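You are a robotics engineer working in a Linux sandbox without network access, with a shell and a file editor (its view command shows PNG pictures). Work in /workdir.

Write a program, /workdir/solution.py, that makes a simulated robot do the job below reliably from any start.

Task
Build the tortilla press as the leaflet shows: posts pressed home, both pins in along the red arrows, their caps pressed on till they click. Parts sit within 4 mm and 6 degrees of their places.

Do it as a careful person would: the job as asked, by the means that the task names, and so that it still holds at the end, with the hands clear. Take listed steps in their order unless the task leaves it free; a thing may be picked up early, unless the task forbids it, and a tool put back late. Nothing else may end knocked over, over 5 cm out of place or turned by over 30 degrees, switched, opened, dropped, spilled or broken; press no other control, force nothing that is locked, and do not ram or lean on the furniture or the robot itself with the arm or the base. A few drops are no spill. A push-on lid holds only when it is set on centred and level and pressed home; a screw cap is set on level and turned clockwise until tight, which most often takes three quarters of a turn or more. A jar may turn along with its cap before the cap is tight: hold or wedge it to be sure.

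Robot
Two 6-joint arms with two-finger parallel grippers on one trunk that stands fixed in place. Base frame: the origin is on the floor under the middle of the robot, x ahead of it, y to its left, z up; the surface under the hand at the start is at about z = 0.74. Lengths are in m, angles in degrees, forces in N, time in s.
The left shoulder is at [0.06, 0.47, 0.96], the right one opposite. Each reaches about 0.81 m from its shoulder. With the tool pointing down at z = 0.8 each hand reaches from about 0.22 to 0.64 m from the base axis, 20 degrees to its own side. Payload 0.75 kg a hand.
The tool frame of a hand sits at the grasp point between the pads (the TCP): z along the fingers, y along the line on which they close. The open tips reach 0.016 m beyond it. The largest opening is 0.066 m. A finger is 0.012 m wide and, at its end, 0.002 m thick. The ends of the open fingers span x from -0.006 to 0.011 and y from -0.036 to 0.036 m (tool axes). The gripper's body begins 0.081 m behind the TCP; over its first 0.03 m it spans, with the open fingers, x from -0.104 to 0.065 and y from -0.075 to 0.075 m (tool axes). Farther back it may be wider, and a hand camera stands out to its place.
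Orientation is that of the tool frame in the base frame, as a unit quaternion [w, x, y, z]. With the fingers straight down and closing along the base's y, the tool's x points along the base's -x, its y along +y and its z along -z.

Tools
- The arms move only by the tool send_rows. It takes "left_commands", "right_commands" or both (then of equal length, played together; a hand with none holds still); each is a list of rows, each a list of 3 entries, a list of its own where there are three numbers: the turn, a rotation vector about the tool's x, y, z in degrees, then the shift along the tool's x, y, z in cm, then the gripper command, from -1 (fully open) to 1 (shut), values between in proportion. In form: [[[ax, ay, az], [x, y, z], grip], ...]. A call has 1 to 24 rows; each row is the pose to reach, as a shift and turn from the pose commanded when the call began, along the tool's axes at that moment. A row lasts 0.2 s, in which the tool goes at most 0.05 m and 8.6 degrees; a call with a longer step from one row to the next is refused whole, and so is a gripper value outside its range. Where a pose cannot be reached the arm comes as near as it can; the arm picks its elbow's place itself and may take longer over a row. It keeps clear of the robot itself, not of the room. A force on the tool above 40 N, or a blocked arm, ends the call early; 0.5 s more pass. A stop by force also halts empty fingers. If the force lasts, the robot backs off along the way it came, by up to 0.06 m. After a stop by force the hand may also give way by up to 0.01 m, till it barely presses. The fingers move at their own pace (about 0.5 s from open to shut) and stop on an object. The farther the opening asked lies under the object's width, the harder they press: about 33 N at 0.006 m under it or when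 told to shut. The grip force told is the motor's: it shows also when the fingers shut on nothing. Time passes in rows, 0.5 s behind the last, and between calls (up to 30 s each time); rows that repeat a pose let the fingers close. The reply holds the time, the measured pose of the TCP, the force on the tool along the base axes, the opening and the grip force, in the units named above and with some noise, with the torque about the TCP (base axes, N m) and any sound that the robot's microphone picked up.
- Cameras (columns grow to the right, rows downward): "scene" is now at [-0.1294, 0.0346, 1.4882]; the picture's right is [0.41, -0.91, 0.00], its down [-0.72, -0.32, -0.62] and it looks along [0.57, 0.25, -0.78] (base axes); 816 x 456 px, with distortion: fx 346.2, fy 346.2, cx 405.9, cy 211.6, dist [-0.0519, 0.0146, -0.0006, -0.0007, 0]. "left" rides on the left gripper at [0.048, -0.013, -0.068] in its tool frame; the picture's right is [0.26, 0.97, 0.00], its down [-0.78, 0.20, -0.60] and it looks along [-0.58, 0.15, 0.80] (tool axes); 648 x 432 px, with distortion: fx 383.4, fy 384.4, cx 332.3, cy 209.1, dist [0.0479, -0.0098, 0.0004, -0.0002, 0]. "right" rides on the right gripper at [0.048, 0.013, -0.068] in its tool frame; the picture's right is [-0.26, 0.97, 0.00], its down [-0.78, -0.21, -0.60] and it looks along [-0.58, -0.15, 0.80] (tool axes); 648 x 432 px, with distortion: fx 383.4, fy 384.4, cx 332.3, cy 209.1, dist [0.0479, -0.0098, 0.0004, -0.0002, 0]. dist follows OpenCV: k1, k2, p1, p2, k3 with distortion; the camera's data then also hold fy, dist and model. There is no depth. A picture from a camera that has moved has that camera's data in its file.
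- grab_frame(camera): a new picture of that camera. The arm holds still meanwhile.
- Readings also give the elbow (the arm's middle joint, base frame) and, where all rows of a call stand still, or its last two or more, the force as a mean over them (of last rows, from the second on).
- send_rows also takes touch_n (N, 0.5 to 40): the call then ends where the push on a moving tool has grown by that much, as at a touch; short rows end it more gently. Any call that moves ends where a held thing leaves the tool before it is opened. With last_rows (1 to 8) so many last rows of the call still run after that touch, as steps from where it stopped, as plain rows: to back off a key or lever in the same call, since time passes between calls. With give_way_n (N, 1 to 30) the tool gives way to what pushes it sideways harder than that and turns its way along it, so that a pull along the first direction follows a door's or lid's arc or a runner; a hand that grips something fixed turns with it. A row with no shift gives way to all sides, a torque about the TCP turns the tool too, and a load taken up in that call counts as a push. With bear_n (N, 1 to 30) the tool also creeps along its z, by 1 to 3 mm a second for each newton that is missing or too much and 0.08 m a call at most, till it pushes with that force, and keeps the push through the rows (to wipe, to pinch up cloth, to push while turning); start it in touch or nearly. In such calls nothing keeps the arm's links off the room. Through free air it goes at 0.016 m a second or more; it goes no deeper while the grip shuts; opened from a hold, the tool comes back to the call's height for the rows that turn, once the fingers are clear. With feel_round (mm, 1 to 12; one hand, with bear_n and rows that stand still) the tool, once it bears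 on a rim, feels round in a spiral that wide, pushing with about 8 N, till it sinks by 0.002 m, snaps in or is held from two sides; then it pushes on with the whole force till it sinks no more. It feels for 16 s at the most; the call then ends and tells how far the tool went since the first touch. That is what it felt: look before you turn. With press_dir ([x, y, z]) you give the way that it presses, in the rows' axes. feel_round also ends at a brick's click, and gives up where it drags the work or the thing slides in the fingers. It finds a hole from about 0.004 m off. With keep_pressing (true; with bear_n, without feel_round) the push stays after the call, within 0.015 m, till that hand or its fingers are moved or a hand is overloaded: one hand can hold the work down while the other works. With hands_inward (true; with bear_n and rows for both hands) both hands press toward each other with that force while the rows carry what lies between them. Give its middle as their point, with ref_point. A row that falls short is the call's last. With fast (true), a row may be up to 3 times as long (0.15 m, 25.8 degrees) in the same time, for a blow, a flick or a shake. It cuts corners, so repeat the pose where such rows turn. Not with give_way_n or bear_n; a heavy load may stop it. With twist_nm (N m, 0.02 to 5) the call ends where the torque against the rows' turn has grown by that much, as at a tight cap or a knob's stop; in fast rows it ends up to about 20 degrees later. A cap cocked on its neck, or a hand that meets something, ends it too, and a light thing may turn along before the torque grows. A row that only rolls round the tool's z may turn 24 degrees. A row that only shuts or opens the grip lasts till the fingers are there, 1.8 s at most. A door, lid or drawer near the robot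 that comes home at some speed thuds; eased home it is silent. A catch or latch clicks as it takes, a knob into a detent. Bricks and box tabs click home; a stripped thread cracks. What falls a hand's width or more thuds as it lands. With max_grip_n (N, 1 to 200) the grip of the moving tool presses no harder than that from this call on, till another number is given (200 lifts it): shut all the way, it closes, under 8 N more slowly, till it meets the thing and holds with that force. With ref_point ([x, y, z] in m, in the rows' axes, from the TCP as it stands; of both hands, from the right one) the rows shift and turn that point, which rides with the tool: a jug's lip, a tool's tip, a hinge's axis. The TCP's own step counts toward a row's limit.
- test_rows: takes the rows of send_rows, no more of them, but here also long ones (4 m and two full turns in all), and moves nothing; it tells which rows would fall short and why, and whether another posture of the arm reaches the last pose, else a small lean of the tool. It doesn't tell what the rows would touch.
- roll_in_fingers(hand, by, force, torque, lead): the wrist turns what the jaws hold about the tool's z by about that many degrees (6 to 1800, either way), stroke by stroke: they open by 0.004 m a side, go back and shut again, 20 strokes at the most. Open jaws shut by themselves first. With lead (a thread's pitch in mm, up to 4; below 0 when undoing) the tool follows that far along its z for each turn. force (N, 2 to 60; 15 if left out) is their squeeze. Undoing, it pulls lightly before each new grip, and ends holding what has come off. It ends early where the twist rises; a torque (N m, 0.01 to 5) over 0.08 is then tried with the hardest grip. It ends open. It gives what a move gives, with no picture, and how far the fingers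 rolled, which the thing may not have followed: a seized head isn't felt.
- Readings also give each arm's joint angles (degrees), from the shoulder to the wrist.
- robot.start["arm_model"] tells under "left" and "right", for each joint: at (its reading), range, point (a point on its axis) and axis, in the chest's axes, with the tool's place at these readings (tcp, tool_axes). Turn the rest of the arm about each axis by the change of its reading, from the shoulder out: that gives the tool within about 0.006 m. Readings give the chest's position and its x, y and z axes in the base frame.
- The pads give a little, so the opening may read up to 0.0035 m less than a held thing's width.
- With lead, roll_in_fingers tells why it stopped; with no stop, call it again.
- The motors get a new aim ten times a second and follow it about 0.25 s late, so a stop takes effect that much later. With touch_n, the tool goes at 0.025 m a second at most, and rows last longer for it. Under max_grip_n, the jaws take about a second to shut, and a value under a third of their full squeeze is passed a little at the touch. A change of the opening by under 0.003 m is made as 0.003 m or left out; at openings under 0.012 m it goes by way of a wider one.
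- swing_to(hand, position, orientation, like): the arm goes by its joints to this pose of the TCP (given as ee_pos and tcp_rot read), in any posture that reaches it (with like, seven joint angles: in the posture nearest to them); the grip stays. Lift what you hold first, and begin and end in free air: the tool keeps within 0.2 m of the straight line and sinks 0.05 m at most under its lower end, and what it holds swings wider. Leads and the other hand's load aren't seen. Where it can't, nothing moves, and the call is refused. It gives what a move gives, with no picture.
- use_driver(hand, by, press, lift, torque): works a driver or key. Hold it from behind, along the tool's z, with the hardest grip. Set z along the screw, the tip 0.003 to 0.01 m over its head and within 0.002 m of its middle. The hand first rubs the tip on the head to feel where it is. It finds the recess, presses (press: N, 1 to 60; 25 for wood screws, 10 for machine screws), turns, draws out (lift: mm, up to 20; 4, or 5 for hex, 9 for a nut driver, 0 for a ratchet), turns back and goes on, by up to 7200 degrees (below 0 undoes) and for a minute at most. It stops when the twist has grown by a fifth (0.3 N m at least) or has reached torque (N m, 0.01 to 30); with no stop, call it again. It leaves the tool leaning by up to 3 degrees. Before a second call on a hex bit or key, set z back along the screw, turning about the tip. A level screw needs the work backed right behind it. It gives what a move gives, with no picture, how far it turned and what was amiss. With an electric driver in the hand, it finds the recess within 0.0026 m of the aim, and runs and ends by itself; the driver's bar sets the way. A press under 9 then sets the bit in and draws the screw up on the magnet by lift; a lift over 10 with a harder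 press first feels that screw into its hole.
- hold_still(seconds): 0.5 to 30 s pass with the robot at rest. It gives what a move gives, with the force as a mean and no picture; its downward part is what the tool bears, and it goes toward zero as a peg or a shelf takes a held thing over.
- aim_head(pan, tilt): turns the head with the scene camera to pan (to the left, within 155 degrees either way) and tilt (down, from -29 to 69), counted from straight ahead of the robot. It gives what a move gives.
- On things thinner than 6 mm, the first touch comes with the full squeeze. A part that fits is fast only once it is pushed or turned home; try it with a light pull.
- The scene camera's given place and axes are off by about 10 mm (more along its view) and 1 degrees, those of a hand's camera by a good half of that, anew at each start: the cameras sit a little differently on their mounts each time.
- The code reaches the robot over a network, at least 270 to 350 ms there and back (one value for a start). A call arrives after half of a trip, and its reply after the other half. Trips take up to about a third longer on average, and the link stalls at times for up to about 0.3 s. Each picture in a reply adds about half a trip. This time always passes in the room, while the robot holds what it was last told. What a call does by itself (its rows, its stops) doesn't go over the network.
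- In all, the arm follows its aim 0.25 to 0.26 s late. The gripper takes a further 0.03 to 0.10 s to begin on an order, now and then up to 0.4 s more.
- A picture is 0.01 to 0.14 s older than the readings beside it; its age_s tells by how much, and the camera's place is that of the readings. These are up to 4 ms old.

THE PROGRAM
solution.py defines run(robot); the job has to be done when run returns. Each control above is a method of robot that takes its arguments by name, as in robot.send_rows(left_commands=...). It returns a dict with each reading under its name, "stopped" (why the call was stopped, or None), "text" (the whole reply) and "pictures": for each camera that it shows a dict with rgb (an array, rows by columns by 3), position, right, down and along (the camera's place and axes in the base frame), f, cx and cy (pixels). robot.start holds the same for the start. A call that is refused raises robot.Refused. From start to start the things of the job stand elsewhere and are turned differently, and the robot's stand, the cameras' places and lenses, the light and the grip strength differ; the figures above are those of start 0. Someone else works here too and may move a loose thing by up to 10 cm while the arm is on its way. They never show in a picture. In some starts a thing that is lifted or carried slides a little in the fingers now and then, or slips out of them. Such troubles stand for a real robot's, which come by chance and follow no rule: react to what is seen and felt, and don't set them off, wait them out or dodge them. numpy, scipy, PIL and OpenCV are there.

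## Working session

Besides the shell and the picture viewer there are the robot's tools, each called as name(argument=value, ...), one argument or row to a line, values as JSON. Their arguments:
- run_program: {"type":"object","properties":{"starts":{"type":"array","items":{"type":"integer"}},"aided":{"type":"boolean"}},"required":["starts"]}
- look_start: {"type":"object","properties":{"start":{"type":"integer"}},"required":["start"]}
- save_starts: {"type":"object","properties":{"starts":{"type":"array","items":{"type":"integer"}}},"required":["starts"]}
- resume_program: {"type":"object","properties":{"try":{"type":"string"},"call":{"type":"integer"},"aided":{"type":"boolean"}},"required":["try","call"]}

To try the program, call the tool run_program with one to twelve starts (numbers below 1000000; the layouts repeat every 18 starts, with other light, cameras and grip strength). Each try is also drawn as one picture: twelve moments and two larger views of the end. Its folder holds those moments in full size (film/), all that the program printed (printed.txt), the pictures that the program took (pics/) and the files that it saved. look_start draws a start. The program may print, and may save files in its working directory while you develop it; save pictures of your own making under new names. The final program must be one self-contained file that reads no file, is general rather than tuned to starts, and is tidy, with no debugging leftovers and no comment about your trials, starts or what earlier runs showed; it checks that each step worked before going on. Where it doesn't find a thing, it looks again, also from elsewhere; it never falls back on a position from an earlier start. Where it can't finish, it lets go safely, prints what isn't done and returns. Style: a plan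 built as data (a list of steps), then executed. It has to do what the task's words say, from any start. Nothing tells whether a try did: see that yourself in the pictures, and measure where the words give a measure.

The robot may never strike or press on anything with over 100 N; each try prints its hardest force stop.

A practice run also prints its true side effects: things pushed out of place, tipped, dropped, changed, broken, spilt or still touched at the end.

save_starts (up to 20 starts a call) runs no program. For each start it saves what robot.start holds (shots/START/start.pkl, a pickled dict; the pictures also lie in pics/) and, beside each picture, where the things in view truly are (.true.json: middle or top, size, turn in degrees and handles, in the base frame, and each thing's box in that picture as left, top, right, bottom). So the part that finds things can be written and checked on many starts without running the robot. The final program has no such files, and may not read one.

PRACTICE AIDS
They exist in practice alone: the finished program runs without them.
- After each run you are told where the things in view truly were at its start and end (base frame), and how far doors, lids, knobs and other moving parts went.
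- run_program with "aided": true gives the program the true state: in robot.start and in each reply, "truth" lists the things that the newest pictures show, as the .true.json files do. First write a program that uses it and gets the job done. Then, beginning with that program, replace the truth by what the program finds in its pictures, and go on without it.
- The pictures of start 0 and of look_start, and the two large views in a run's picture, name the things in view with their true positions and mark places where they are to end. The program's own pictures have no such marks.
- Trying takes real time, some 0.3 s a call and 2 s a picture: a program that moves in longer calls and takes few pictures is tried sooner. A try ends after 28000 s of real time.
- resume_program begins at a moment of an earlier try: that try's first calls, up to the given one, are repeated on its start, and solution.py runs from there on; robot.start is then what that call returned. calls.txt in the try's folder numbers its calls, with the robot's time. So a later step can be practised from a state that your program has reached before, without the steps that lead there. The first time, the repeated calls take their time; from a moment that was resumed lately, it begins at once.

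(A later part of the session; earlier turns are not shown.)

```bash
cd /workdir && cat src/g_rig.py src/h_look.py
```

```text
from f_world import *

# ---------------------------------------------------------------- driving the robot

SAG = np.array([0, 3.0, 1.0, 6.5, 3.5, 0])
STICK, STICK_UNDER_LOAD = np.array([[0.15, 0, 0, 0.14, 0.18, 0.28], [0, 2.3, 1.2, 0, 0, 0]])
STIFFNESS = np.radians([140, 210, 260, 75, 110, 13])
RELUCTANCE = np.array([0.05, 0.12, 0.15, 0.04, 0.04, 0.01])
SWEEP = np.radians([0.55, 0.55, 0.4, 0.15, 0.2, 0.1])
RAISE = np.array([0, -14, 0, 0, 0, 0])
PARKED = np.array([0.0, -40, 122, 0, 98, 0])


class Trouble(Exception):
    """A step did not go as planned."""


def lag(side, q, way, force=np.zeros(3)):
    """By how many degrees each joint comes to rest beyond its aim, moving that way with a force on the tool."""
    J, R = jacobian(side, q), tool_at(side, q)[:3, :3]
    lever = -R[2] @ (J[:3] + np.cross(J[3:].T, (-0.015, 0, -0.1)).T)
    return SAG * lever - way * (STICK + STICK_UNDER_LOAD * abs(lever)) + force @ R @ J[:3] / STIFFNESS


def pinned(side, q, T, degrees):
    """Rounded joint readings, made to agree with the tool's pose as it is told."""
    J = jacobian(side, q)
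    miss = twist_of(inv(tool_at(side, q)) @ T)
    doubt = np.radians(0.04) ** 2
    return q + np.degrees(doubt * J.T @ np.linalg.solve(doubt * J @ J.T + spread(0.05, degrees), miss))


class Arm:
    def __init__(self):
        self.aim, self.mount = None, None
        self.grip, self.opening, self.width, self.weight = -1.0, WIDEST, 0.0, 0.0
        self.drift = np.zeros((3, 6))


class Rig:
    """The robot's controls, in terms of where things truly are."""

    def __init__(self, robot):
        self.robot, self.world, self.rng = robot, World(), np.random.default_rng(0)
        self.arms = {side: Arm() for side in SIDES}
        self.fixtures, self.heard = [(np.eye(4), TRUNK)], ''
        self.note(robot.start)
        for side in SIDES:
            self.lose_aim(side)

    def note(self, reply):
        for side, arm in self.arms.items():
            if side + '_ee_pos' in reply:
                q = np.delete(reply[side + '_joint angles'], 2)
                T = pose(Rotation.from_quat(np.roll(reply[side + '_tcp_rot'], -1)).as_matrix(), reply[side + '_ee_pos'])
                self.world.read(side, pinned(side, q, T, 0.06))
                arm.opening = reply[side + '_opening']
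        self.heard += str(reply.get('heard') or '')
        return reply

    def call(self, control, **arguments):
        try:
            reply = self.note(getattr(self.robot, control)(**arguments))
        except self.robot.Refused as refusal:
            raise Trouble(f'the robot refused a move: {refusal}')
        return reply

    def check_hands(self):
        for side, arm in self.arms.items():
            name = self.world.held(side)
            if name and arm.opening < arm.width - 0.005:
                self.world.attach(name, None)
                self.world.forget(name)
                arm.weight = 0.0
                raise Trouble(f'the {name} slipped out of the {side} hand')

    def lose_aim(self, side):
        q = self.world.q[side]
        self.arms[side].aim = self.aim_for(side, q, np.zeros(6))

    def aim_for(self, side, q, way, force=np.zeros(3)):
        arm = self.arms[side]
        return q - lag(side, q, way, force - arm.weight * Z) - arm.drift[way.astype(int), range(6)]

    def reading_for(self, side, T, near):
        """The joint readings at which the tool truly is at T."""
        world = self.world
        q = joints_near(side, T @ inv(world.local[side]), near + world.offsets[side]) - world.offsets[side]
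        if not np.isfinite(q).all():
            raise Trouble('a pose is out of reach')
        return q

    # -- plain moves

    def play(self, aims, **options):
        """Sends the arms through lists of joint aims, all of one length, as rows."""
        aims = {side: np.vstack([self.arms[side].aim, path]) for side, path in aims.items()}
        poses = [tool_at(side, path) for side, path in aims.items()]
        steps = np.max([np.maximum(d / 0.04, a / 7) for d, a in (gap(T[:-1], T[1:]) for T in poses)], 0)
        times = np.concatenate([i + np.arange(1, n + 1) / n for i, n in enumerate(np.floor(steps).astype(int) + 1)])
        for first in range(0, len(times), 24):
            rows, ends = {}, {}
            for side, path in aims.items():
                arm = self.arms[side]
                q = np.array([np.interp(times[first:first + 24], range(len(path)), joint) for joint in path.T]).T
                rows[side + '_commands'] = [[np.degrees(v[3:]).tolist(), (100 * v[:3]).tolist(), arm.grip]
                                            for v in twist_of(inv(tool_at(side, arm.aim)) @ tool_at(side, q))]
                ends[side] = q[-1]
            reply = self.call('send_rows', **rows, **options)
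            for side in aims:
                self.arms[side].aim = ends[side]
            if reply['stopped']:
                for side in aims:
                    self.lose_aim(side)
                break
        self.check_hands()
        return reply

    def swing(self, side, q):
        aim = self.aim_for(side, q, np.zeros(6))
        T = tool_at(side, aim)
        reply = self.call('swing_to', hand=side, position=T[:3, 3].tolist(), like=np.insert(aim, 2, 0).tolist(),
                          orientation=np.roll(Rotation.from_matrix(T[:3, :3]).as_quat(), 1).tolist())
        self.arms[side].aim = aim
        if reply['stopped']:
            self.lose_aim(side)
        self.check_hands()
        if reply['stopped']:
            raise Trouble(f'the arm was stopped: {reply["stopped"]}')

    def set_grip(self, side, opening, **options):
        arm = self.arms[side]
        arm.grip = float(np.clip(1 - 2 * opening / WIDEST, -1, 1))
        return self.play({side: [arm.aim] * 3}, **options)

    def follow(self, side, path, free=True, force=np.zeros(3), **options):
        """Moves through joint readings, leading each joint by its friction, and eases off at the end."""
        arm, start = self.arms[side], self.world.q[side]
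        steps = np.diff(np.vstack([start, path]), axis=0)
        ways = np.sign(steps) * (abs(steps).sum(0) > 0.06)
        aims = [self.aim_for(side, q, way, force) for q, way in zip(path, ways)]
        reply = self.play({side: aims + aims[-1:] * 2 + [self.aim_for(side, path[-1], np.zeros(6), force)]}, **options)
        if free and reply['stopped']:
            raise Trouble(f'the arm was stopped: {reply["stopped"]}')
        if free:
            way, miss = ways[-1].astype(int), np.clip(self.world.q[side] - path[-1], -0.7, 0.7)
            arm.drift += 0.1 * miss * abs(way)
            arm.drift[way, range(6)] += 0.15 * miss * abs(way)
        return reply

    def line(self, side, T, speed=0.06, via=(), **options):
        """Moves the tool straight to T, or by way of other poses."""
        stops, q, path = [self.world.at(side), *via, T], self.world.q[side], []
        for A, B in zip(stops, stops[1:]):
            distance, degrees = gap(A, B)
            for P in between(A, B, int(max(distance / (0.2 * speed), degrees / 5)) + 1):
                q = self.reading_for(side, P, q)
                path.append(q)
        return self.follow(side, np.array(path), **options)

    def settle(self, side, T, point=np.zeros(3), loose=np.zeros(3), within=0.0006, tries=5, **options):
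        """Nudges the joints until a point that rides with the tool is where it would be with the tool at T.

        An error along the loose direction counts for little."""
        at_point = adjoint(pose(None, -point))
        weights = np.diag([1, 1, 1, 0.04, 0.04, 0.04])
        along = loose @ T[:3, :3]
        weights[:3, :3] -= 0.75 * np.outer(along, along)
        for attempt in range(tries + 1):
            miss = weights @ at_point @ twist_of(inv(self.world.at(side)) @ T)
            if norm(miss) < within or attempt == tries:
                return norm(miss)
            J = weights @ at_point @ jacobian(side, self.world.joints(side))
            step = np.degrees(np.linalg.solve(J.T @ J + np.diag(RELUCTANCE ** 2), J.T @ miss))
            self.follow(side, (self.world.q[side] + step * (abs(step) > 0.06))[None], **options)

    def push(self, loads):
        """Leans on things: each hand aims at a pose and, beyond it, as far as it takes to meet a force."""
        aims = {}
        for side, (T, force) in loads.items():
            aim = self.aim_for(side, self.reading_for(side, T, self.world.q[side]), np.zeros(6), force)
            aims[side] = np.vstack([np.linspace(self.arms[side].aim, aim, 5)[1:], [aim] * 2])
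        return self.play(aims)

    def relax(self, *sides):
        """Takes the load off hands where they stand."""
        self.push({side: (self.world.at(side), self.arms[side].weight * Z) for side in sides})

    # -- keeping clear

    def bodies(self, ignore=()):
        """All that is known to stand in the room, as pairs of a pose and a shape."""
        world = self.world
        bodies = [(world.at(name), world.shape(name)) for name in world.kind
                  if name not in ignore and world.parent[name] not in set(ignore) & set(SIDES)]
        for side, arm in self.arms.items():
            if side not in ignore:
                bodies += arm_bodies(side, world.joints(side), arm.opening)
        return bodies + self.fixtures

    def moving(self, side, q):
        """The arm and what it holds, at true joint angles."""
        bodies = arm_bodies(side, q, self.arms[side].opening)
        held = self.world.held(side)
        return bodies + ([(bodies[0][0] @ self.world.local[held], self.world.shape(held))] if held else [])

    def route(self, side, goal):
        """Waypoints, in true joint angles, from where the arm is to the goal."""
        start, obstacles, held = self.world.joints(side), self.bodies([side]), self.world.held(side)
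        ends = clearance(self.moving(side, np.array([start, goal])), obstacles)
        if ends[1] < 0.004:
            raise Trouble('there is no room for the arm where it should go')
        heavy = held and self.world.kind[held] == 'plate'

        def clear(a, b):
            q = np.linspace(a, b, int(norm((b - a) * SWEEP) / 0.012) + 3)
            tool = tool_at(side, q)
            need = np.min([end - 0.002 + 0.15 * norm((q - e) * SWEEP, axis=1) for end, e in zip(ends, (start, goal))], 0)
            if tool[:, 2, 3].min() < min(tool[0, 2, 3], tool[-1, 2, 3]) - 0.03:
                return False
            if heavy and angle((tool @ self.world.local[held])[:, :3, 2], Z).max() > 35:
                return False
            return all((clearance(self.moving(side, q[part]), obstacles) > np.minimum(need[part], 0.025)).all()
                       for part in (slice(1, None, 5), slice(None)))

        if clear(start, goal):
            return [goal]
        for attempt in range(400):
            share = self.rng.uniform(0.2, 0.8)
            noise = self.rng.standard_normal((2, 6)) * (1, 1, 1, 2, 2, 2) * min(1 + attempt / 6, 30)
            ways = [start + share * (goal - start)] if attempt % 2 == 0 else [start, goal]
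            lift = RAISE * self.rng.uniform(0.3, min(0.6 + attempt / 15, 2))
            ways = [np.clip(q + n + lift, LOWEST + 5, HIGHEST - 5) for q, n in zip(ways, noise)]
            stops = [start] + ways + [goal]
            if (clearance(self.moving(side, np.array(ways)), obstacles) > 0.025).all() and all(map(clear, stops, stops[1:])):
                return stops[1:]
        raise Trouble('there is no clear way for the arm')

    def go(self, side, goal):
        for q in self.route(side, goal):
            self.swing(side, q - self.world.offsets[side])

    def park(self, *sides):
        """Takes empty hands out of the way."""
        for side in sides or SIDES:
            if not self.world.held(side) and abs(self.world.joints(side) - PARKED).max() > 8:
                self.go(side, PARKED)
from g_rig import *

# ---------------------------------------------------------------- looking

KIT = {'base': 'base', 'plate': 'plate', 'lever': 'lever', 'rest': 'rest',
       **{name: kind for name, (kind, _) in ON_REST.items()},
       **{f'{kind} {i}': kind for kind in ('tall post', 'short post') for i in (1, 2)}}
LEAFLET = Shape().loft([ring(x, 0.2, -0.215, 0.215, z) for x, z in ((-0.012, 0), (0.115, 0.275))], STEEL, 0.03).done()
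PAD = np.array([0.0047, 0, 0.009])


def in_fingers(T, mm, degrees):
    """Covariance, in its own axes, of a thing at T in the tool's frame that may have slid between the pads."""
    A = adjoint(inv(T) @ pose(None, PAD))
    return A @ spread(mm * np.array([1, 0.15, 1]), degrees * np.array([0.2, 1, 0.2])) @ A.T


class Looker(Rig):
    """Keeps track of where things are."""

    def __init__(self, robot):
        super().__init__(robot)
        self.tables, self.table = {}, None
        for side, arm in self.arms.items():
            picture = Picture(robot.start['pictures'][side])
            self.tables[side], arm.mount = picture.table, inv(tool_at(side, self.world.q[side])) @ picture.told
        self.start_afresh()

    def start_afresh(self):
        """Forgets all but where the hand cameras sit, which the fingertips in their first pictures tell."""
        readings, self.world = self.world.q, World()
        world = self.world
        world.q = readings
        world.put('scene camera', np.eye(4), spread(np.array([7, 7, 12]), 0.8), 'head')
        for side, arm in self.arms.items():
            camera = side + ' camera'
            world.put(camera, arm.mount, spread(np.array([4, 4, 6]), 0.4), side)
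            fit = locate(Picture(self.robot.start['pictures'][side]), finger_shape(self.robot.start[side + '_opening']),
                         inv(arm.mount), world.doubt(side, camera), (), self.rng)
            if fit.share > 0.5:
                world.learn(side, camera, fit.T, fit.info, fit.pull, spread(0.1, 0.1))

    def snap(self, camera):
        picture = Picture(self.call('grab_frame', camera=camera)['pictures'][camera], self.tables.get(camera))
        self.tables[camera], picture.camera = picture.table, camera + ' camera'
        if camera == 'scene':
            self.world.head = picture.told
        else:
            self.world.read(camera, pinned(camera, self.world.q[camera], picture.told @ inv(self.arms[camera].mount), 0.03))
            self.mask_fingers(picture, camera)
        return picture

    def mask_fingers(self, picture, side):
        for corners in hand(self.arms[side].opening).corners[:6]:
            picture.paint(picture.hidden, move(self.world.at(side, side + ' camera'), corners), 1)
        return picture

    def in_view(self, camera, but):
        """All that could stand in a camera's way, in its frame."""
        view, own = inv(self.world.at(camera)), camera.split()[0]
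        bodies = self.bodies([*but, own])
        held = self.world.held(own)
        if held and held not in but:
            bodies.append((self.world.at(held), self.world.shape(held)))
        return [(view @ T, shape) for T, shape in bodies]

    def screens(self, camera, but):
        return [solid for T, shape in self.in_view(camera, [but]) for solid in solids_at(shape.solids, T)]

    def may_have_moved(self, name):
        """How far a thing may have got since it was last seen, short of being taken away."""
        world = self.world
        if world.parent[name] in SIDES:
            return in_fingers(world.local[name], 6, 12)
        return level(world.at(name), 6, 4, 1, 1, world.shape(name).middle)

    def spot(self, picture, name):
        """Looks for a thing about where it should be: True if it is there, False if not, None if out of view."""
        world, camera, shape = self.world, picture.camera, self.world.shape(name)
        T, cov, screens = world.at(name, camera), world.doubt(name, camera) + spread(0.4, 0.3), self.screens(camera, name)
        fit = picture.fits[name] = locate(picture, shape, T, cov, screens, self.rng)
        if fit.seen < 14:
            return None
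        if (fit.share < 0.8 or fit.surprise > 15) and name not in self.fast():
            moved = self.may_have_moved(name)
            other = locate(picture, shape, T, cov + moved, screens, self.rng)
            if other.merit > fit.merit + 3 and other.share > 0.62 and other.seen > 24 and other.surprise < 40:
                fit = picture.fits[name] = other
                world.loosen(name, moved)
        if fit.share < 0.55 or fit.surprise > 40:
            return False
        world.learn(name, camera, fit.T, fit.info, fit.pull, EDGE_NOISE)
        return True

    def fast(self):
        """The posts that stand in their sockets."""
        return [name for name in self.world.riders('base') if 'post' in name]

    def look(self, camera, *names):
        picture = self.snap(camera)
        return {name: self.spot(picture, name) for name in names}

    # -- finding

    def explained(self, picture, but):
        """The material that each pixel should show, going by all that is known."""
        canvas = np.full(picture.hidden.shape, BLUE, np.uint8)
        for T, shape in sorted(self.in_view(picture.camera, but), key=lambda body: -norm(move(body[0], body[1].middle))):
            for corners, stuff in zip(shape.corners, shape.stuffs):
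                picture.paint(canvas, move(T, corners), stuff if shape in SHAPES.values() else UNKNOWN, 2)
            for corners in shape.marks:
                picture.paint(canvas, move(T, corners), UNKNOWN, 1)
        return np.where(picture.hidden > 0, UNKNOWN, canvas)

    def surfaces(self, thorough):
        """Where a part may lie, as pairs of a height and a mask on the map."""
        (x0, y0), (x1, y1) = self.table
        surfaces = [(TABLE, (MAP_X > x0 - 0.08) & (MAP_X < x1) & (MAP_Y > y0) & (MAP_Y < y1))]
        for name, top in (('base', DECK), ('plate', 0.02), ('rest', 0.004)):
            if thorough and name in self.world.kind:
                T, size = self.world.at(name), self.world.shape(name).corners[0].max(0)
                on = move(inv(T), np.stack([MAP_X, MAP_Y, 0 * MAP_X], -1))
                surfaces.append((T[2, 3] + top, (abs(on[..., :2]) < size[:2] + 0.03).all(-1)))
        return [surface for surface in surfaces if surface[1].any()]

    def find(self, picture, name, thorough=False):
        """Searches a whole picture for a part, lying the usual way on the table or, if thorough, in any way."""
        world, camera, kind = self.world, picture.camera, KIT[name]
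        shape, view, riders = SHAPES[kind], inv(world.at(camera)), world.riders(name)
        before = world.at(name) if name in world.slots else None
        explained, doubt = self.explained(picture, [name, *riders]), np.sqrt(np.diag(world.doubt(camera)))
        small = thorough and shape.radius < 0.1 or kind == 'lever'
        seen = [sighting for height, allowed in self.surfaces(thorough and small) for rest in RESTS[kind][:None if thorough else 1]
                for sighting in sightings(picture, view, explained, allowed, kind, rest, height)]
        if thorough and 'rest' in world.kind:
            seen += [(0.7, world.at('rest') @ T) for other, T in ON_REST.values() if other == kind
                     and all(gap(world.at(n), world.at('rest') @ T)[0] > 0.01 for n in world.kind if n != name)]
        fixed = [solid for T, body in self.in_view(camera, [name, *riders]) for solid in solids_at(body.solids, T)]
        best, best_merit = None, -np.inf
        for score, T in sorted(seen, key=lambda sighting: -sighting[0])[:24]:
            cov = level(T, 5, 5 if shape.radius > 0.02 else 12, 1 + 1000 * doubt[2], 0.5 + np.degrees(doubt[3]) + 3 * thorough, shape.middle)
            screens = fixed + [solid for rider in riders for solid in solids_at(world.shape(rider).solids, view @ T @ world.local[rider])]
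            fit = locate(picture, shape, view @ T, cov, screens, self.rng)
            merit = fit.merit + score * min(fit.seen, 150) * 0.6
            if before is not None and shape.radius > 0.1:
                merit -= gap(before, T)[1] / 10
            if fit.share > 0.6 and fit.seen > min(330 * shape.radius, 24) and merit > best_merit:
                best, best_merit = (fit, T, cov), merit
        if best:
            fit, T, cov = best
            world.put(name, T, level(T, 30, 20, 0.5 + 1.5 * thorough, 0.2 + 3 * thorough, shape.middle), None, kind)
            world.learn(name, camera, fit.T, fit.info + inv(4 * cov), fit.pull, EDGE_NOISE)
            picture.fits[name] = fit
        return bool(best)

    def map_room(self, picture):
        view = inv(self.world.at('scene camera'))
        self.table = (_, y0), (x1, y1) = table_top(picture, view)
        foot = leaflet_foot(picture, view, self.table)
        y0, y1 = min(y0, -0.62), max(y1, 0.555)
        walls = [(0, x1, y1 + 0.01, y1 + 0.2), (0, x1, y0 - 0.2, y0), (x1, x1 + 0.2, y0, y1)]
        self.fixtures = [(np.eye(4), TRUNK)] + [(foot, LEAFLET)] * (foot is not None)
        self.fixtures += [(np.eye(4), Shape().loft([ring(*wall, z) for z in (TABLE, 1.4)], BLACK, 0.2).done()) for wall in walls]

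    def find_kit(self, picture):
        """Searches the scene picture for all parts that aren't known yet."""
        for name in KIT:
            if name in self.world.kind:
                continue
            if name in ON_REST:
                if 'rest' in self.world.kind:
                    self.world.put(name, ON_REST[name][1], spread(np.array([2, 0.5, 0.4]), 0.5), 'rest', KIT[name])
            else:
                self.find(picture, name)

    def take_stock(self):
        """Checks in a scene picture that the loose things are where they were, and searches for those that aren't."""
        world = self.world
        self.park()
        picture = self.snap('scene')
        for name in KIT:
            if name not in world.kind or world.parent[name] in (None, 'rest') and self.spot(picture, name) is False:
                if name in ON_REST or not self.find(picture, name):
                    self.find(picture, name, True)

    def seek(self, name):
        """Searches for a part with the hand cameras, all over the table."""
        world, (x0, _) = self.world, self.table[0]
        points = [np.array([x, y, TABLE]) for x in (x0 + 0.03, x0 + 0.28, x0 + 0.45) for y in (-0.1, 0.1, -0.36, 0.36)]
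        last = world.at(name)[:3, 3] if name in world.slots else np.array([0.1, 0, TABLE])
        for point in sorted(points, key=lambda point: norm(point - last)):
            side = 'left' if point[1] > 0 else 'right'
            self.park(OTHER[side])
            q = self.viewpoints(side, point, (0.3, 0.36), 140)
            if len(q) and not world.held(side):
                self.set_grip(side, WIDEST)
                self.go(side, q[0])
                picture = self.snap(side)
                if name not in ON_REST and self.find(picture, name) or self.find(picture, name, True):
                    return
        raise Trouble(f'the {KIT[name]} is nowhere to be seen')

    # -- where to look from

    def viewpoints(self, side, point, distances, lowest=105, keep_off=()):
        """Postures in which the hand's camera looks at a point, the easier ones first."""
        world, rng, n = self.world, self.rng, 2000
        eye = pose(None, point) @ Rz(rng.uniform(-180, 180, n)) @ Ry(rng.uniform(lowest, 180, n)) @ Rz(rng.uniform(-180, 180, n))
        T = eye @ shift(z=-rng.choice(distances, n)) @ Rx(rng.uniform(-12, 3, n)) @ inv(world.local[side + ' camera'])
        q = np.vstack([joints_for(side, T, flip) for flip in (1, -1)])
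        read = q - world.offsets[side]
        q = q[((read > LOWEST + 4) & (read < HIGHEST - 4)).all(1) & (abs(q[:, 4]) > 12)]
        q = q[np.argsort(norm((q - world.joints(side)) * SWEEP, axis=1) + rng.uniform(0, 0.5, len(q)))[:300]]
        return q[clearance(self.moving(side, q), self.bodies([side]) + list(keep_off)) > 0.032] if len(q) else q

    def take_view(self, side, point, groups, distances=(0.15, 0.2, 0.26), keep_off=()):
        """Brings the hand's camera to where it tells most about how groups of things lie near a point."""
        world, camera = self.world, side + ' camera'
        postures = self.viewpoints(side, point, distances, keep_off=keep_off)[:36]
        lens = self.mask_fingers(Picture(self.robot.start['pictures'][side]), side)
        screens = {name: solids_at(self.screens(camera, name), world.at(camera)) for group in groups for name in group}

        def doubt(q):
            view, total = inv(tool_at(side, q) @ world.local[camera]), 0
            for group in groups:
                info = inv(spread(4, 3))
                for name in group:
                    T = world.at(name)
                    edges = Edges(lens, world.shape(name), view @ T, solids_at(screens[name], view), pitch=6)
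                    J = np.einsum('nk,nkj->nj', edges.normal, edges.jacobian)[lens.index(edges.uv)[1]]
                    J = J @ adjoint(inv(T) @ pose(None, point))
                    info = info + 0.6 * J.T @ J * (len(J) > 8)
                cov = inv(info)
                total += np.trace(cov[:3, :3]) + 0.04 ** 2 * np.trace(cov[3:, 3:])
            return np.sqrt(total) + 0.0003 * norm((q - world.joints(side)) * SWEEP)

        for q in sorted(postures, key=doubt)[:3]:
            try:
                way = self.route(side, q)
            except Trouble:
                continue
            for stop in way:
                self.swing(side, stop - world.offsets[side])
            return True
        return False

    # -- the first look

    def survey(self):
        """Finds the kit and learns from it how the cameras sit and how far off the arms' readings are."""
        self.park()
        self.call('aim_head', pan=0, tilt=53)
        self.start_afresh()
        world, first = self.world, self.snap('scene')
        self.map_room(first)
        self.find_kit(first)
        if 'base' not in world.kind:
            raise Trouble('the base is not in view')
        big = [name for name in world.kind if name not in ON_REST]
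        before = {name: world.at(name, 'scene camera') for name in big}
        for side in SIDES:
            for offset in ((-0.13, 0, 0.03), (0.1, 0, 0.03), (-0.08, -SIDES[side] * 0.2, 0)):
                if self.take_view(side, world.at('base')[:3, 3] + offset, [['base']], (0.25, 0.3)):
                    if self.look(side, *big)['base'] is False:
                        raise Trouble('the base is not where it was')
            self.park(side)
        last = self.snap('scene')
        for name, T in before.items():
            a, b = (locate(picture, SHAPES[KIT[name]], T, level(world.at(name), 2, 2, 0.1, 0.1), self.screens('scene camera', name), self.rng)
                    for picture in (first, last))
            if b.share < a.share - 0.25 or gap(a.T, b.T)[0] > 0.003:
                raise Trouble(f'the {KIT[name]} was moved while the cameras were being lined up on it')
        self.map_room(last)
        for name in KIT:
            if name not in world.kind:
                self.seek(name)
                self.find_kit(last)
```

```bash
cd /workdir && cat src/i_plan.py src/l_job.py
```

```text
from h_look import *
from typing import NamedTuple

# ---------------------------------------------------------------- choosing grasps and postures

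TIP = 0.0158
ROUND_PARTS = ('pin', 'cap')
WEIGHT = {'plate': 5.0, 'lever': 1.0, 'pin': 0.65}


class Place(NamedTuple):
    """Where a part belongs on the base: it goes in along a way, for a stroke, led by a point of its own."""
    kind: str
    goal: np.ndarray
    way: np.ndarray
    stroke: float
    lead: tuple


class Grasps(NamedTuple):
    """Tool poses in a part's frame, with the width between the pads and a cost for each."""
    poses: np.ndarray
    widths: np.ndarray
    costs: np.ndarray

    def only(self, index):
        return Grasps(*(field[np.atleast_1d(index)] for field in self))


def pinches(point, closing, angles, depth, width, cost=0.0):
    """Grasps about a point, closing along an axis of the part, with the fingertips that far past the point."""
    angles, rolls = grid(angles, [0, 180])
    across = {'x': Rz(-90), 'y': Rz(0), 'z': Rx(90)}[closing]
    poses = pose(None, point) @ across @ Ry(angles) @ Rz(rolls) @ shift(-PAD[0], 0, depth - TIP)
    return Grasps(poses, np.full(len(poses), width), np.full(len(poses), cost))


def joined(*sets):
    return Grasps(*map(np.concatenate, zip(*sets)))


def post_grasps(kind, width):
    top, around = POST_HEIGHT[kind], np.arange(0, 360, 15)
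    return joined(pinches((0, 0, top - 0.018), 'y', around, 0.006, width),
                  pinches((0, 0, top - 0.028), 'y', around, 0.006, width, 0.2),
                  pinches((0, 0, top - 0.029), 'x', around, 0.007, 0.02, 0.3))


GRASPS = {
    'short post': post_grasps('short post', 0.036),
    'tall post': post_grasps('tall post', 0.032),
    'plate': pinches((0, 0.006, 0.0305), 'x', np.arange(130, 231, 10), 0.007, 0.036),
    'lever': joined(*[pinches((0, y, 0.011), closing, np.r_[-45:46:15, 135:226:15] + turned, 0.007, width, cost)
                      for y, cost in ((0.117, 0), (0.085, 0.6), (0.149, 0.6))
                      for closing, width, turned in (('x', 0.036, 0), ('z', 0.022, 90))]),
    'pin': joined(pinches((-0.0065, 0, 0), 'y', np.arange(90, 181, 15), 0.005, 2 * KNOB),
                  pinches((0.046, 0, 0), 'y', np.arange(135, 226, 15), 0.005, 0.0098)),
    'cap': pinches((0.011, 0, 0), 'y', np.arange(135, 271, 15), 0.006, 2 * KNOB),
}
SPINS = Rx(np.arange(0, 360, 15))
SAME = {'pin': SPINS, 'cap': SPINS, 'plate': Rx([0]), 'lever': np.array([Rx(0), shift(z=0.022) @ Ry(180)]),
        'short post': Rz([0, 180]), 'tall post': Rz([0, 180])}
OPEN_BY, LET_GO_BY = 0.016, 0.010


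def nearest_goal(place, T):
    """Of the poses in which a part is in its place, the one nearest to T (in the base's frame)."""
    if place.kind in ROUND_PARTS:
        M = inv(place.goal) @ T
        return place.goal @ Rx(np.degrees(np.arctan2(M[2, 1] - M[1, 2], M[1, 1] + M[2, 2])))
    return min(place.goal @ SAME[place.kind], key=lambda goal: gap(goal, T)[1])


def slant(grasps, place):
    """What it costs to push a pin or a cap with the fingers askew to it; a pin can only be pushed in by its head."""
    if place.kind not in ROUND_PARTS:
        return 0.0
    by_shaft = (move(grasps.poses, PAD)[:, 0] > 0.005) & (place.kind == 'pin')
    return np.where(by_shaft, np.inf, 1.2 * (1 - grasps.poses[:, :3, 2] @ place.way))


def strain(q):
    """How awkward postures are: near a joint's end, stretched out, or with the wrist straight."""
    margin = np.minimum(q - LOWEST, HIGHEST - q)
    cost = 2 * np.sum(np.clip(1 - margin / 16, 0, None) ** 2, -1)
    cost += (np.clip(60 - q[..., 2], 0, None) / 25) ** 2 + (np.clip(28 - abs(q[..., 4]), 0, None) / 14) ** 2
    return np.where((margin > 0.5).all(-1), cost, np.inf)


def pick_stops(T):
    """The tool's way to a grasp at T: hovering, close by, there and lifted."""
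    return np.stack([shift(z=0.03) @ T @ shift(z=-0.035), T @ shift(z=-0.022), T, shift(z=0.04) @ T])


def place_stops(T, way, stroke):
    """The tool's way to set a part in with the tool at T: hovering, entering, home and drawn back."""
    entering = pose(None, -(stroke + 0.003) * way) @ T
    return np.stack([pose(None, 0.025 * Z - 0.015 * way) @ entering, entering, T, T @ shift(z=-0.03)])


class Choice(NamedTuple):
    """For each of some grasps: the cost, the first posture, and which of the part's equivalent frames it is meant for."""
    costs: np.ndarray
    postures: np.ndarray
    frames: np.ndarray


class Planner(Looker):
    """Works out how a part gets from where it is into a hand that can set it in its place."""

    def rough(self, side, stops):
        """Cost of paths of tool poses by the arm's postures alone, and those postures, for both bends of the wrist."""
        q = np.stack([joints_for(side, stops, flip) for flip in (1, -1)], 1)
        cost = strain(q - self.world.offsets[side]).max(0) + 0.25 * norm((q[0] - PARKED) * SWEEP, axis=-1)
        return np.where(np.isfinite(cost) & (abs(np.diff(q, axis=0)).max((0, -1), initial=0) < 45), cost, np.inf), q

    def rate(self, side, stops, openings, obstacles, extra=0.0, most=400):
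        """Cost of paths of tool poses, all things considered, and the posture at the start of each."""
        costs, q = self.rough(side, stops)
        openings = np.broadcast_to(np.round(openings, 3), stops.shape[:2])
        low = (hand(0.03).skin @ stops[..., 2, :3, None] + stops[..., 2, 3, None, None]).min((0, 2, 3)) < TABLE - 0.003
        costs = np.where(low, np.inf, costs + extra)
        flips, paths = np.unravel_index(np.argsort(costs, None)[:min(most, np.isfinite(costs).sum())], costs.shape)
        crowding = np.zeros(len(paths))
        for k in reversed(range(len(stops))):
            for opening in np.unique(openings[k, paths]):
                some = np.flatnonzero((openings[k, paths] == opening) & np.isfinite(crowding))
                if len(some):
                    bodies = arm_bodies(side, q[k, flips[some], paths[some]], opening)
                    above = clearance(bodies, [])
                    room = clearance(bodies, obstacles, False) - 0.008 * (k == 0 and len(stops) > 1)
                    crowded = np.where((room < 0.001) | (above < 0.001), np.inf, 1.5 * np.clip(1 - room / 0.012, 0, None) ** 2)
                    crowding[some] = np.maximum(crowding[some], crowded)
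        total = np.full(costs.shape, np.inf)
        total[flips, paths] = costs[flips, paths] + crowding
        return total.min(0), q[0, total.argmin(0), range(total.shape[1])]

    def choose(self, side, frames, grasps, stops, openings, obstacles, extra=0.0):
        """Rates each grasp on each of a part's equivalent frames and keeps the best frame for each."""
        count = len(grasps.poses)
        paths = stops((frames[:, None] @ grasps.poses).reshape(-1, 4, 4))
        costs, q = self.rate(side, paths, np.tile(grasps.widths + np.array(openings)[:, None], len(frames)), obstacles,
                             np.tile(grasps.costs + extra, len(frames)))
        best = costs.reshape(-1, count).argmin(0)
        return Choice(costs[best * count + range(count)], q[best * count + range(count)], best)

    def around(self, name):
        """The obstacles to plan with: the arms make way, and the part itself is meant to be touched."""
        return self.bodies([name, *SIDES])

    def picks(self, side, name, grasps, T=None):
        T, kind = self.world.at(name) if T is None else T, KIT[name]
        frames = T @ (SPINS if kind in ROUND_PARTS else Rx([0]))
        if kind in ROUND_PARTS:
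            frames = frames @ Rx(-np.degrees(np.arctan2(T[2, 1], T[2, 2])))
        tilt = angle((T @ grasps.poses)[:, :3, 2], -Z) * (kind in ('plate', 'lever'))
        choice = self.choose(side, frames, grasps, pick_stops, [OPEN_BY] * 3 + [0], self.around(name), (tilt / 50) ** 2)
        return choice._replace(frames=frames[choice.frames])

    def placings(self, side, name, grasps, place):
        base = self.world.at('base')
        way, frames = base[:3, :3] @ place.way, base @ place.goal @ SAME[place.kind]
        if place.kind in ROUND_PARTS:
            frames = pose(None, -0.004 * way) @ frames
        choice = self.choose(side, frames, grasps, lambda T: place_stops(T, way, place.stroke),
                             [0, 0, LET_GO_BY, LET_GO_BY], self.around(name), slant(grasps, place))
        return choice._replace(frames=SAME[place.kind][choice.frames])

    def holding(self, side):
        """The grasp that a hand has now, in each of the part's equivalent frames."""
        name = self.world.held(side)
        poses = inv(self.world.local[name] @ (Rx([0]) if KIT[name] in ROUND_PARTS else SAME[KIT[name]]))
        return Grasps(poses, np.full(len(poses), self.arms[side].opening), np.zeros(len(poses)))

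    def on_table(self, points, margin):
        return ((points[..., :2] > self.table[0] + margin) & (points[..., :2] < self.table[1] - margin)).all(-1)

    def free_spots(self, name, keep_off=()):
        """Poses in which a part could be set down on the table, well clear of all else."""
        kind = KIT[name]
        shape = SHAPES[kind]
        x, y, yaw = grid(np.arange(0.27, 0.62, 0.04), np.arange(-0.48, 0.49, 0.04), np.arange(0, 360, 30))
        spots = shift(x, y, TABLE) @ Rz(yaw) @ RESTS[kind][1 if kind == 'cap' else 0]
        spots = spots[self.on_table(move(spots, shape.points), 0.025).all(1)]
        spots = spots[self.rng.permutation(len(spots))[:900]]
        return spots[clearance([(spots, shape)], self.around(name) + list(keep_off), False) > 0.028]

    def by_table(self, name, starts, ends, keep_off=()):
        """The cheapest way of setting a part down for another grasp: cost, giver, its grasp, the spot and the posture."""
        spots, grasps, kind = self.free_spots(name, keep_off), GRASPS[KIT[name]], KIT[name]
        if not len(spots):
            return (np.inf,)
        rest = RESTS[kind][1 if kind == 'cap' else 0]

        def cheapest(side, grasps, costs):
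            """For each spot, roughly the least cost over the grasps that keep off the table."""
            above = clearance([(shift(z=TABLE) @ rest @ grasps.poses, hand(0.04))], []) > 0.001
            index = np.flatnonzero(above & np.isfinite(costs))
            index = index[np.argsort(costs[index])[:24]]
            T = (spots[:, None] @ grasps.poses[index]).reshape(1, -1, 4, 4)
            return (self.rough(side, T)[0].min(0).reshape(len(spots), -1) + costs[index]).min(1, initial=np.inf)

        giving = np.array([cheapest(side, *start) for side, start in starts.items()])
        total = giving.min(0) + np.min([cheapest(side, grasps, costs) for side, costs in ends.items()], 0)
        best = (np.inf,)
        for i in np.argsort(total + 0.3 * self.rng.random(len(spots)))[:8]:
            if total[i] < best[0] - 0.3:
                giver = list(starts)[giving[:, i].argmin()]
                held, costs = starts[giver]
                down = self.setting_down(giver, name, held, spots[i], costs)
                up = min((self.picks(side, name, grasps, spots[i]).costs + after).min() for side, after in ends.items())
                k = down.costs.argmin()
                if down.costs[k] + up < best[0]:
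                    best = (down.costs[k] + up, giver, k, spots[i], down.postures[k])
        return best

    def setting_down(self, side, name, grasps, spot, extra=0.0):
        return self.choose(side, spot[None], grasps, lambda T: place_stops(T, -Z, 0.005), [0, 0, LET_GO_BY, LET_GO_BY],
                           self.around(name), extra)

    def by_air(self, name, giver, held, costs, after):
        """The cheapest way of passing a part to the other hand: cost, the giver's grasp and posture, the taker's."""
        kind, taker, rng, count = KIT[name], OTHER[giver], self.rng, 250
        grasps, obstacles = GRASPS[kind], self.around(name)
        wanted = np.flatnonzero(np.isfinite(after))
        wanted = wanted[np.argsort(after[wanted])[:24]]
        spin, wanted = grid(np.arange(0, 360, 30) if kind in ROUND_PARTS else [0], wanted)
        taking = Rx(spin) @ grasps.poses[wanted]
        where = shift(rng.uniform(0.33, 0.45, count), rng.uniform(-0.12, 0.12, count), rng.uniform(0.87, 0.94, count))
        tools = where @ Rz(SIDES[giver] * rng.uniform(20, 130, count)) @ Ry(rng.uniform(80, 180, count)) @ Rz(rng.uniform(0, 360, count))
        giving, giver_q = self.rate(giver, np.stack([tools, tools @ shift(z=-0.05)]), 0.05, obstacles, most=2 * count)
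        usable, best = np.flatnonzero(np.isfinite(giving)), (np.inf,)
        for g in np.argsort(costs)[:5]:
            if not costs[g] < best[0] or not len(wanted) or not len(usable):
                break
            own, room = hand(held.widths[g] + LET_GO_BY), np.zeros(len(taking))
            for width in np.unique(grasps.widths[wanted]):
                some = grasps.widths[wanted] == width
                room[some] = np.min([clearance([(taking[some] @ shift(z=-back), hand(width + OPEN_BY))],
                                               [(held.poses[g] @ shift(z=-away), own)], False)
                                     for back, away in ((0, 0), (0.012, 0), (0.03, 0), (0, 0.015))], 0)
            fits = np.flatnonzero(room > 0.0025)
            parts = tools[usable] @ inv(held.poses[g])
            T = (parts[:, None] @ taking[fits]).reshape(-1, 4, 4)
            extra = (giving[usable, None] + after[wanted[fits]] + 2 * np.clip(1 - room[fits] / 0.02, 0, None) ** 2).ravel()
            if not len(T):
                continue
            total, q = self.rate(taker, np.stack([T @ shift(z=-0.06), T]), 0.05, obstacles, extra + costs[g], 40)
            for i in np.argsort(total)[:min(12, np.isfinite(total).sum())]:
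                a, t = usable[i // len(fits)], fits[i % len(fits)]
                arms = clearance(arm_bodies(taker, q[i][None], 0.05), arm_bodies(giver, giver_q[a], 0.05), False)[0]
                carried = clearance([(parts[[i // len(fits)]], SHAPES[kind])], obstacles)[0]
                if arms > 0.02 and carried > 0.025:
                    if total[i] < best[0]:
                        best = (total[i], g, giver_q[a], Rx(spin[t]), grasps.only(wanted[t]), q[i])
                    break
        return best
from k_build import *

# ---------------------------------------------------------------- the job


def sockets(kind, y):
    return [Place(kind, shift(x, y, DECK), -Z, TENON, (0, 0, -TENON)) for x in (-SOCKET_X, SOCKET_X)]


def hinge(kind, y):
    """The places of the pin and of its cap at a pair of posts."""
    head = shift(-SOCKET_X - 0.01, y, DECK + POST_HOLE[kind])
    return Place('pin', head, X, SHAFT, (SHAFT, 0, 0)), Place('cap', head @ shift(SHAFT - 0.015), -X, 0.015, (0, 0, 0))


SHORT_SOCKETS, TALL_SOCKETS = sockets('short post', SOCKET_Y), sockets('tall post', -SOCKET_Y)
PLATE = Place('plate', shift(z=DECK), -Z, 0.028, (0, SOCKET_Y, 0.02))
LEVER = Place('lever', shift(0, -SOCKET_Y, DECK + RIB_TOP), -Z, 0.028, (0, 0, 0.011))
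PLATE_PIN, PLATE_CAP = hinge('short post', SOCKET_Y)
LEVER_PIN, LEVER_CAP = hinge('tall post', -SOCKET_Y)

PLAN = [
    ('find the kit', lambda builder, _: builder.survey()),
    ('bring the base within reach', lambda builder, _: builder.centre_base()),
    ('first short post', Builder.fit_post, SHORT_SOCKETS),
    ('second short post', Builder.fit_post, SHORT_SOCKETS),
    ('first tall post', Builder.fit_post, TALL_SOCKETS),
    ('second tall post', Builder.fit_post, TALL_SOCKETS),
    ('plate', Builder.lay, PLATE),
    ('plate pin', Builder.fit_pin, PLATE_PIN),
    ('plate cap', Builder.fit_cap, PLATE_CAP, 'plate pin', PLATE_PIN),
    ('lever', Builder.lay, LEVER),
    ('lever pin', Builder.fit_pin, LEVER_PIN),
    ('lever cap', Builder.fit_cap, LEVER_CAP, 'lever pin', LEVER_PIN),
    ('clear the hands', lambda builder, _: builder.park()),
]
TRIES = 6


def carry_out(builder, label, action, *arguments):
    """Tries a step until it has worked, or too often."""
    for attempt in range(TRIES):
        try:
            if attempt:
                builder.recover()
            action(builder, label, *arguments)
            return True
        except Trouble as trouble:
            print(f'{label}: {trouble}')
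    return False


def run(robot):
    builder = Builder(robot)
    for done, step in enumerate(PLAN):
        if not carry_out(builder, *step):
            print('Not done:', ', '.join(label for label, *_ in PLAN[done:]))
            return
    print('The press is built.')
```

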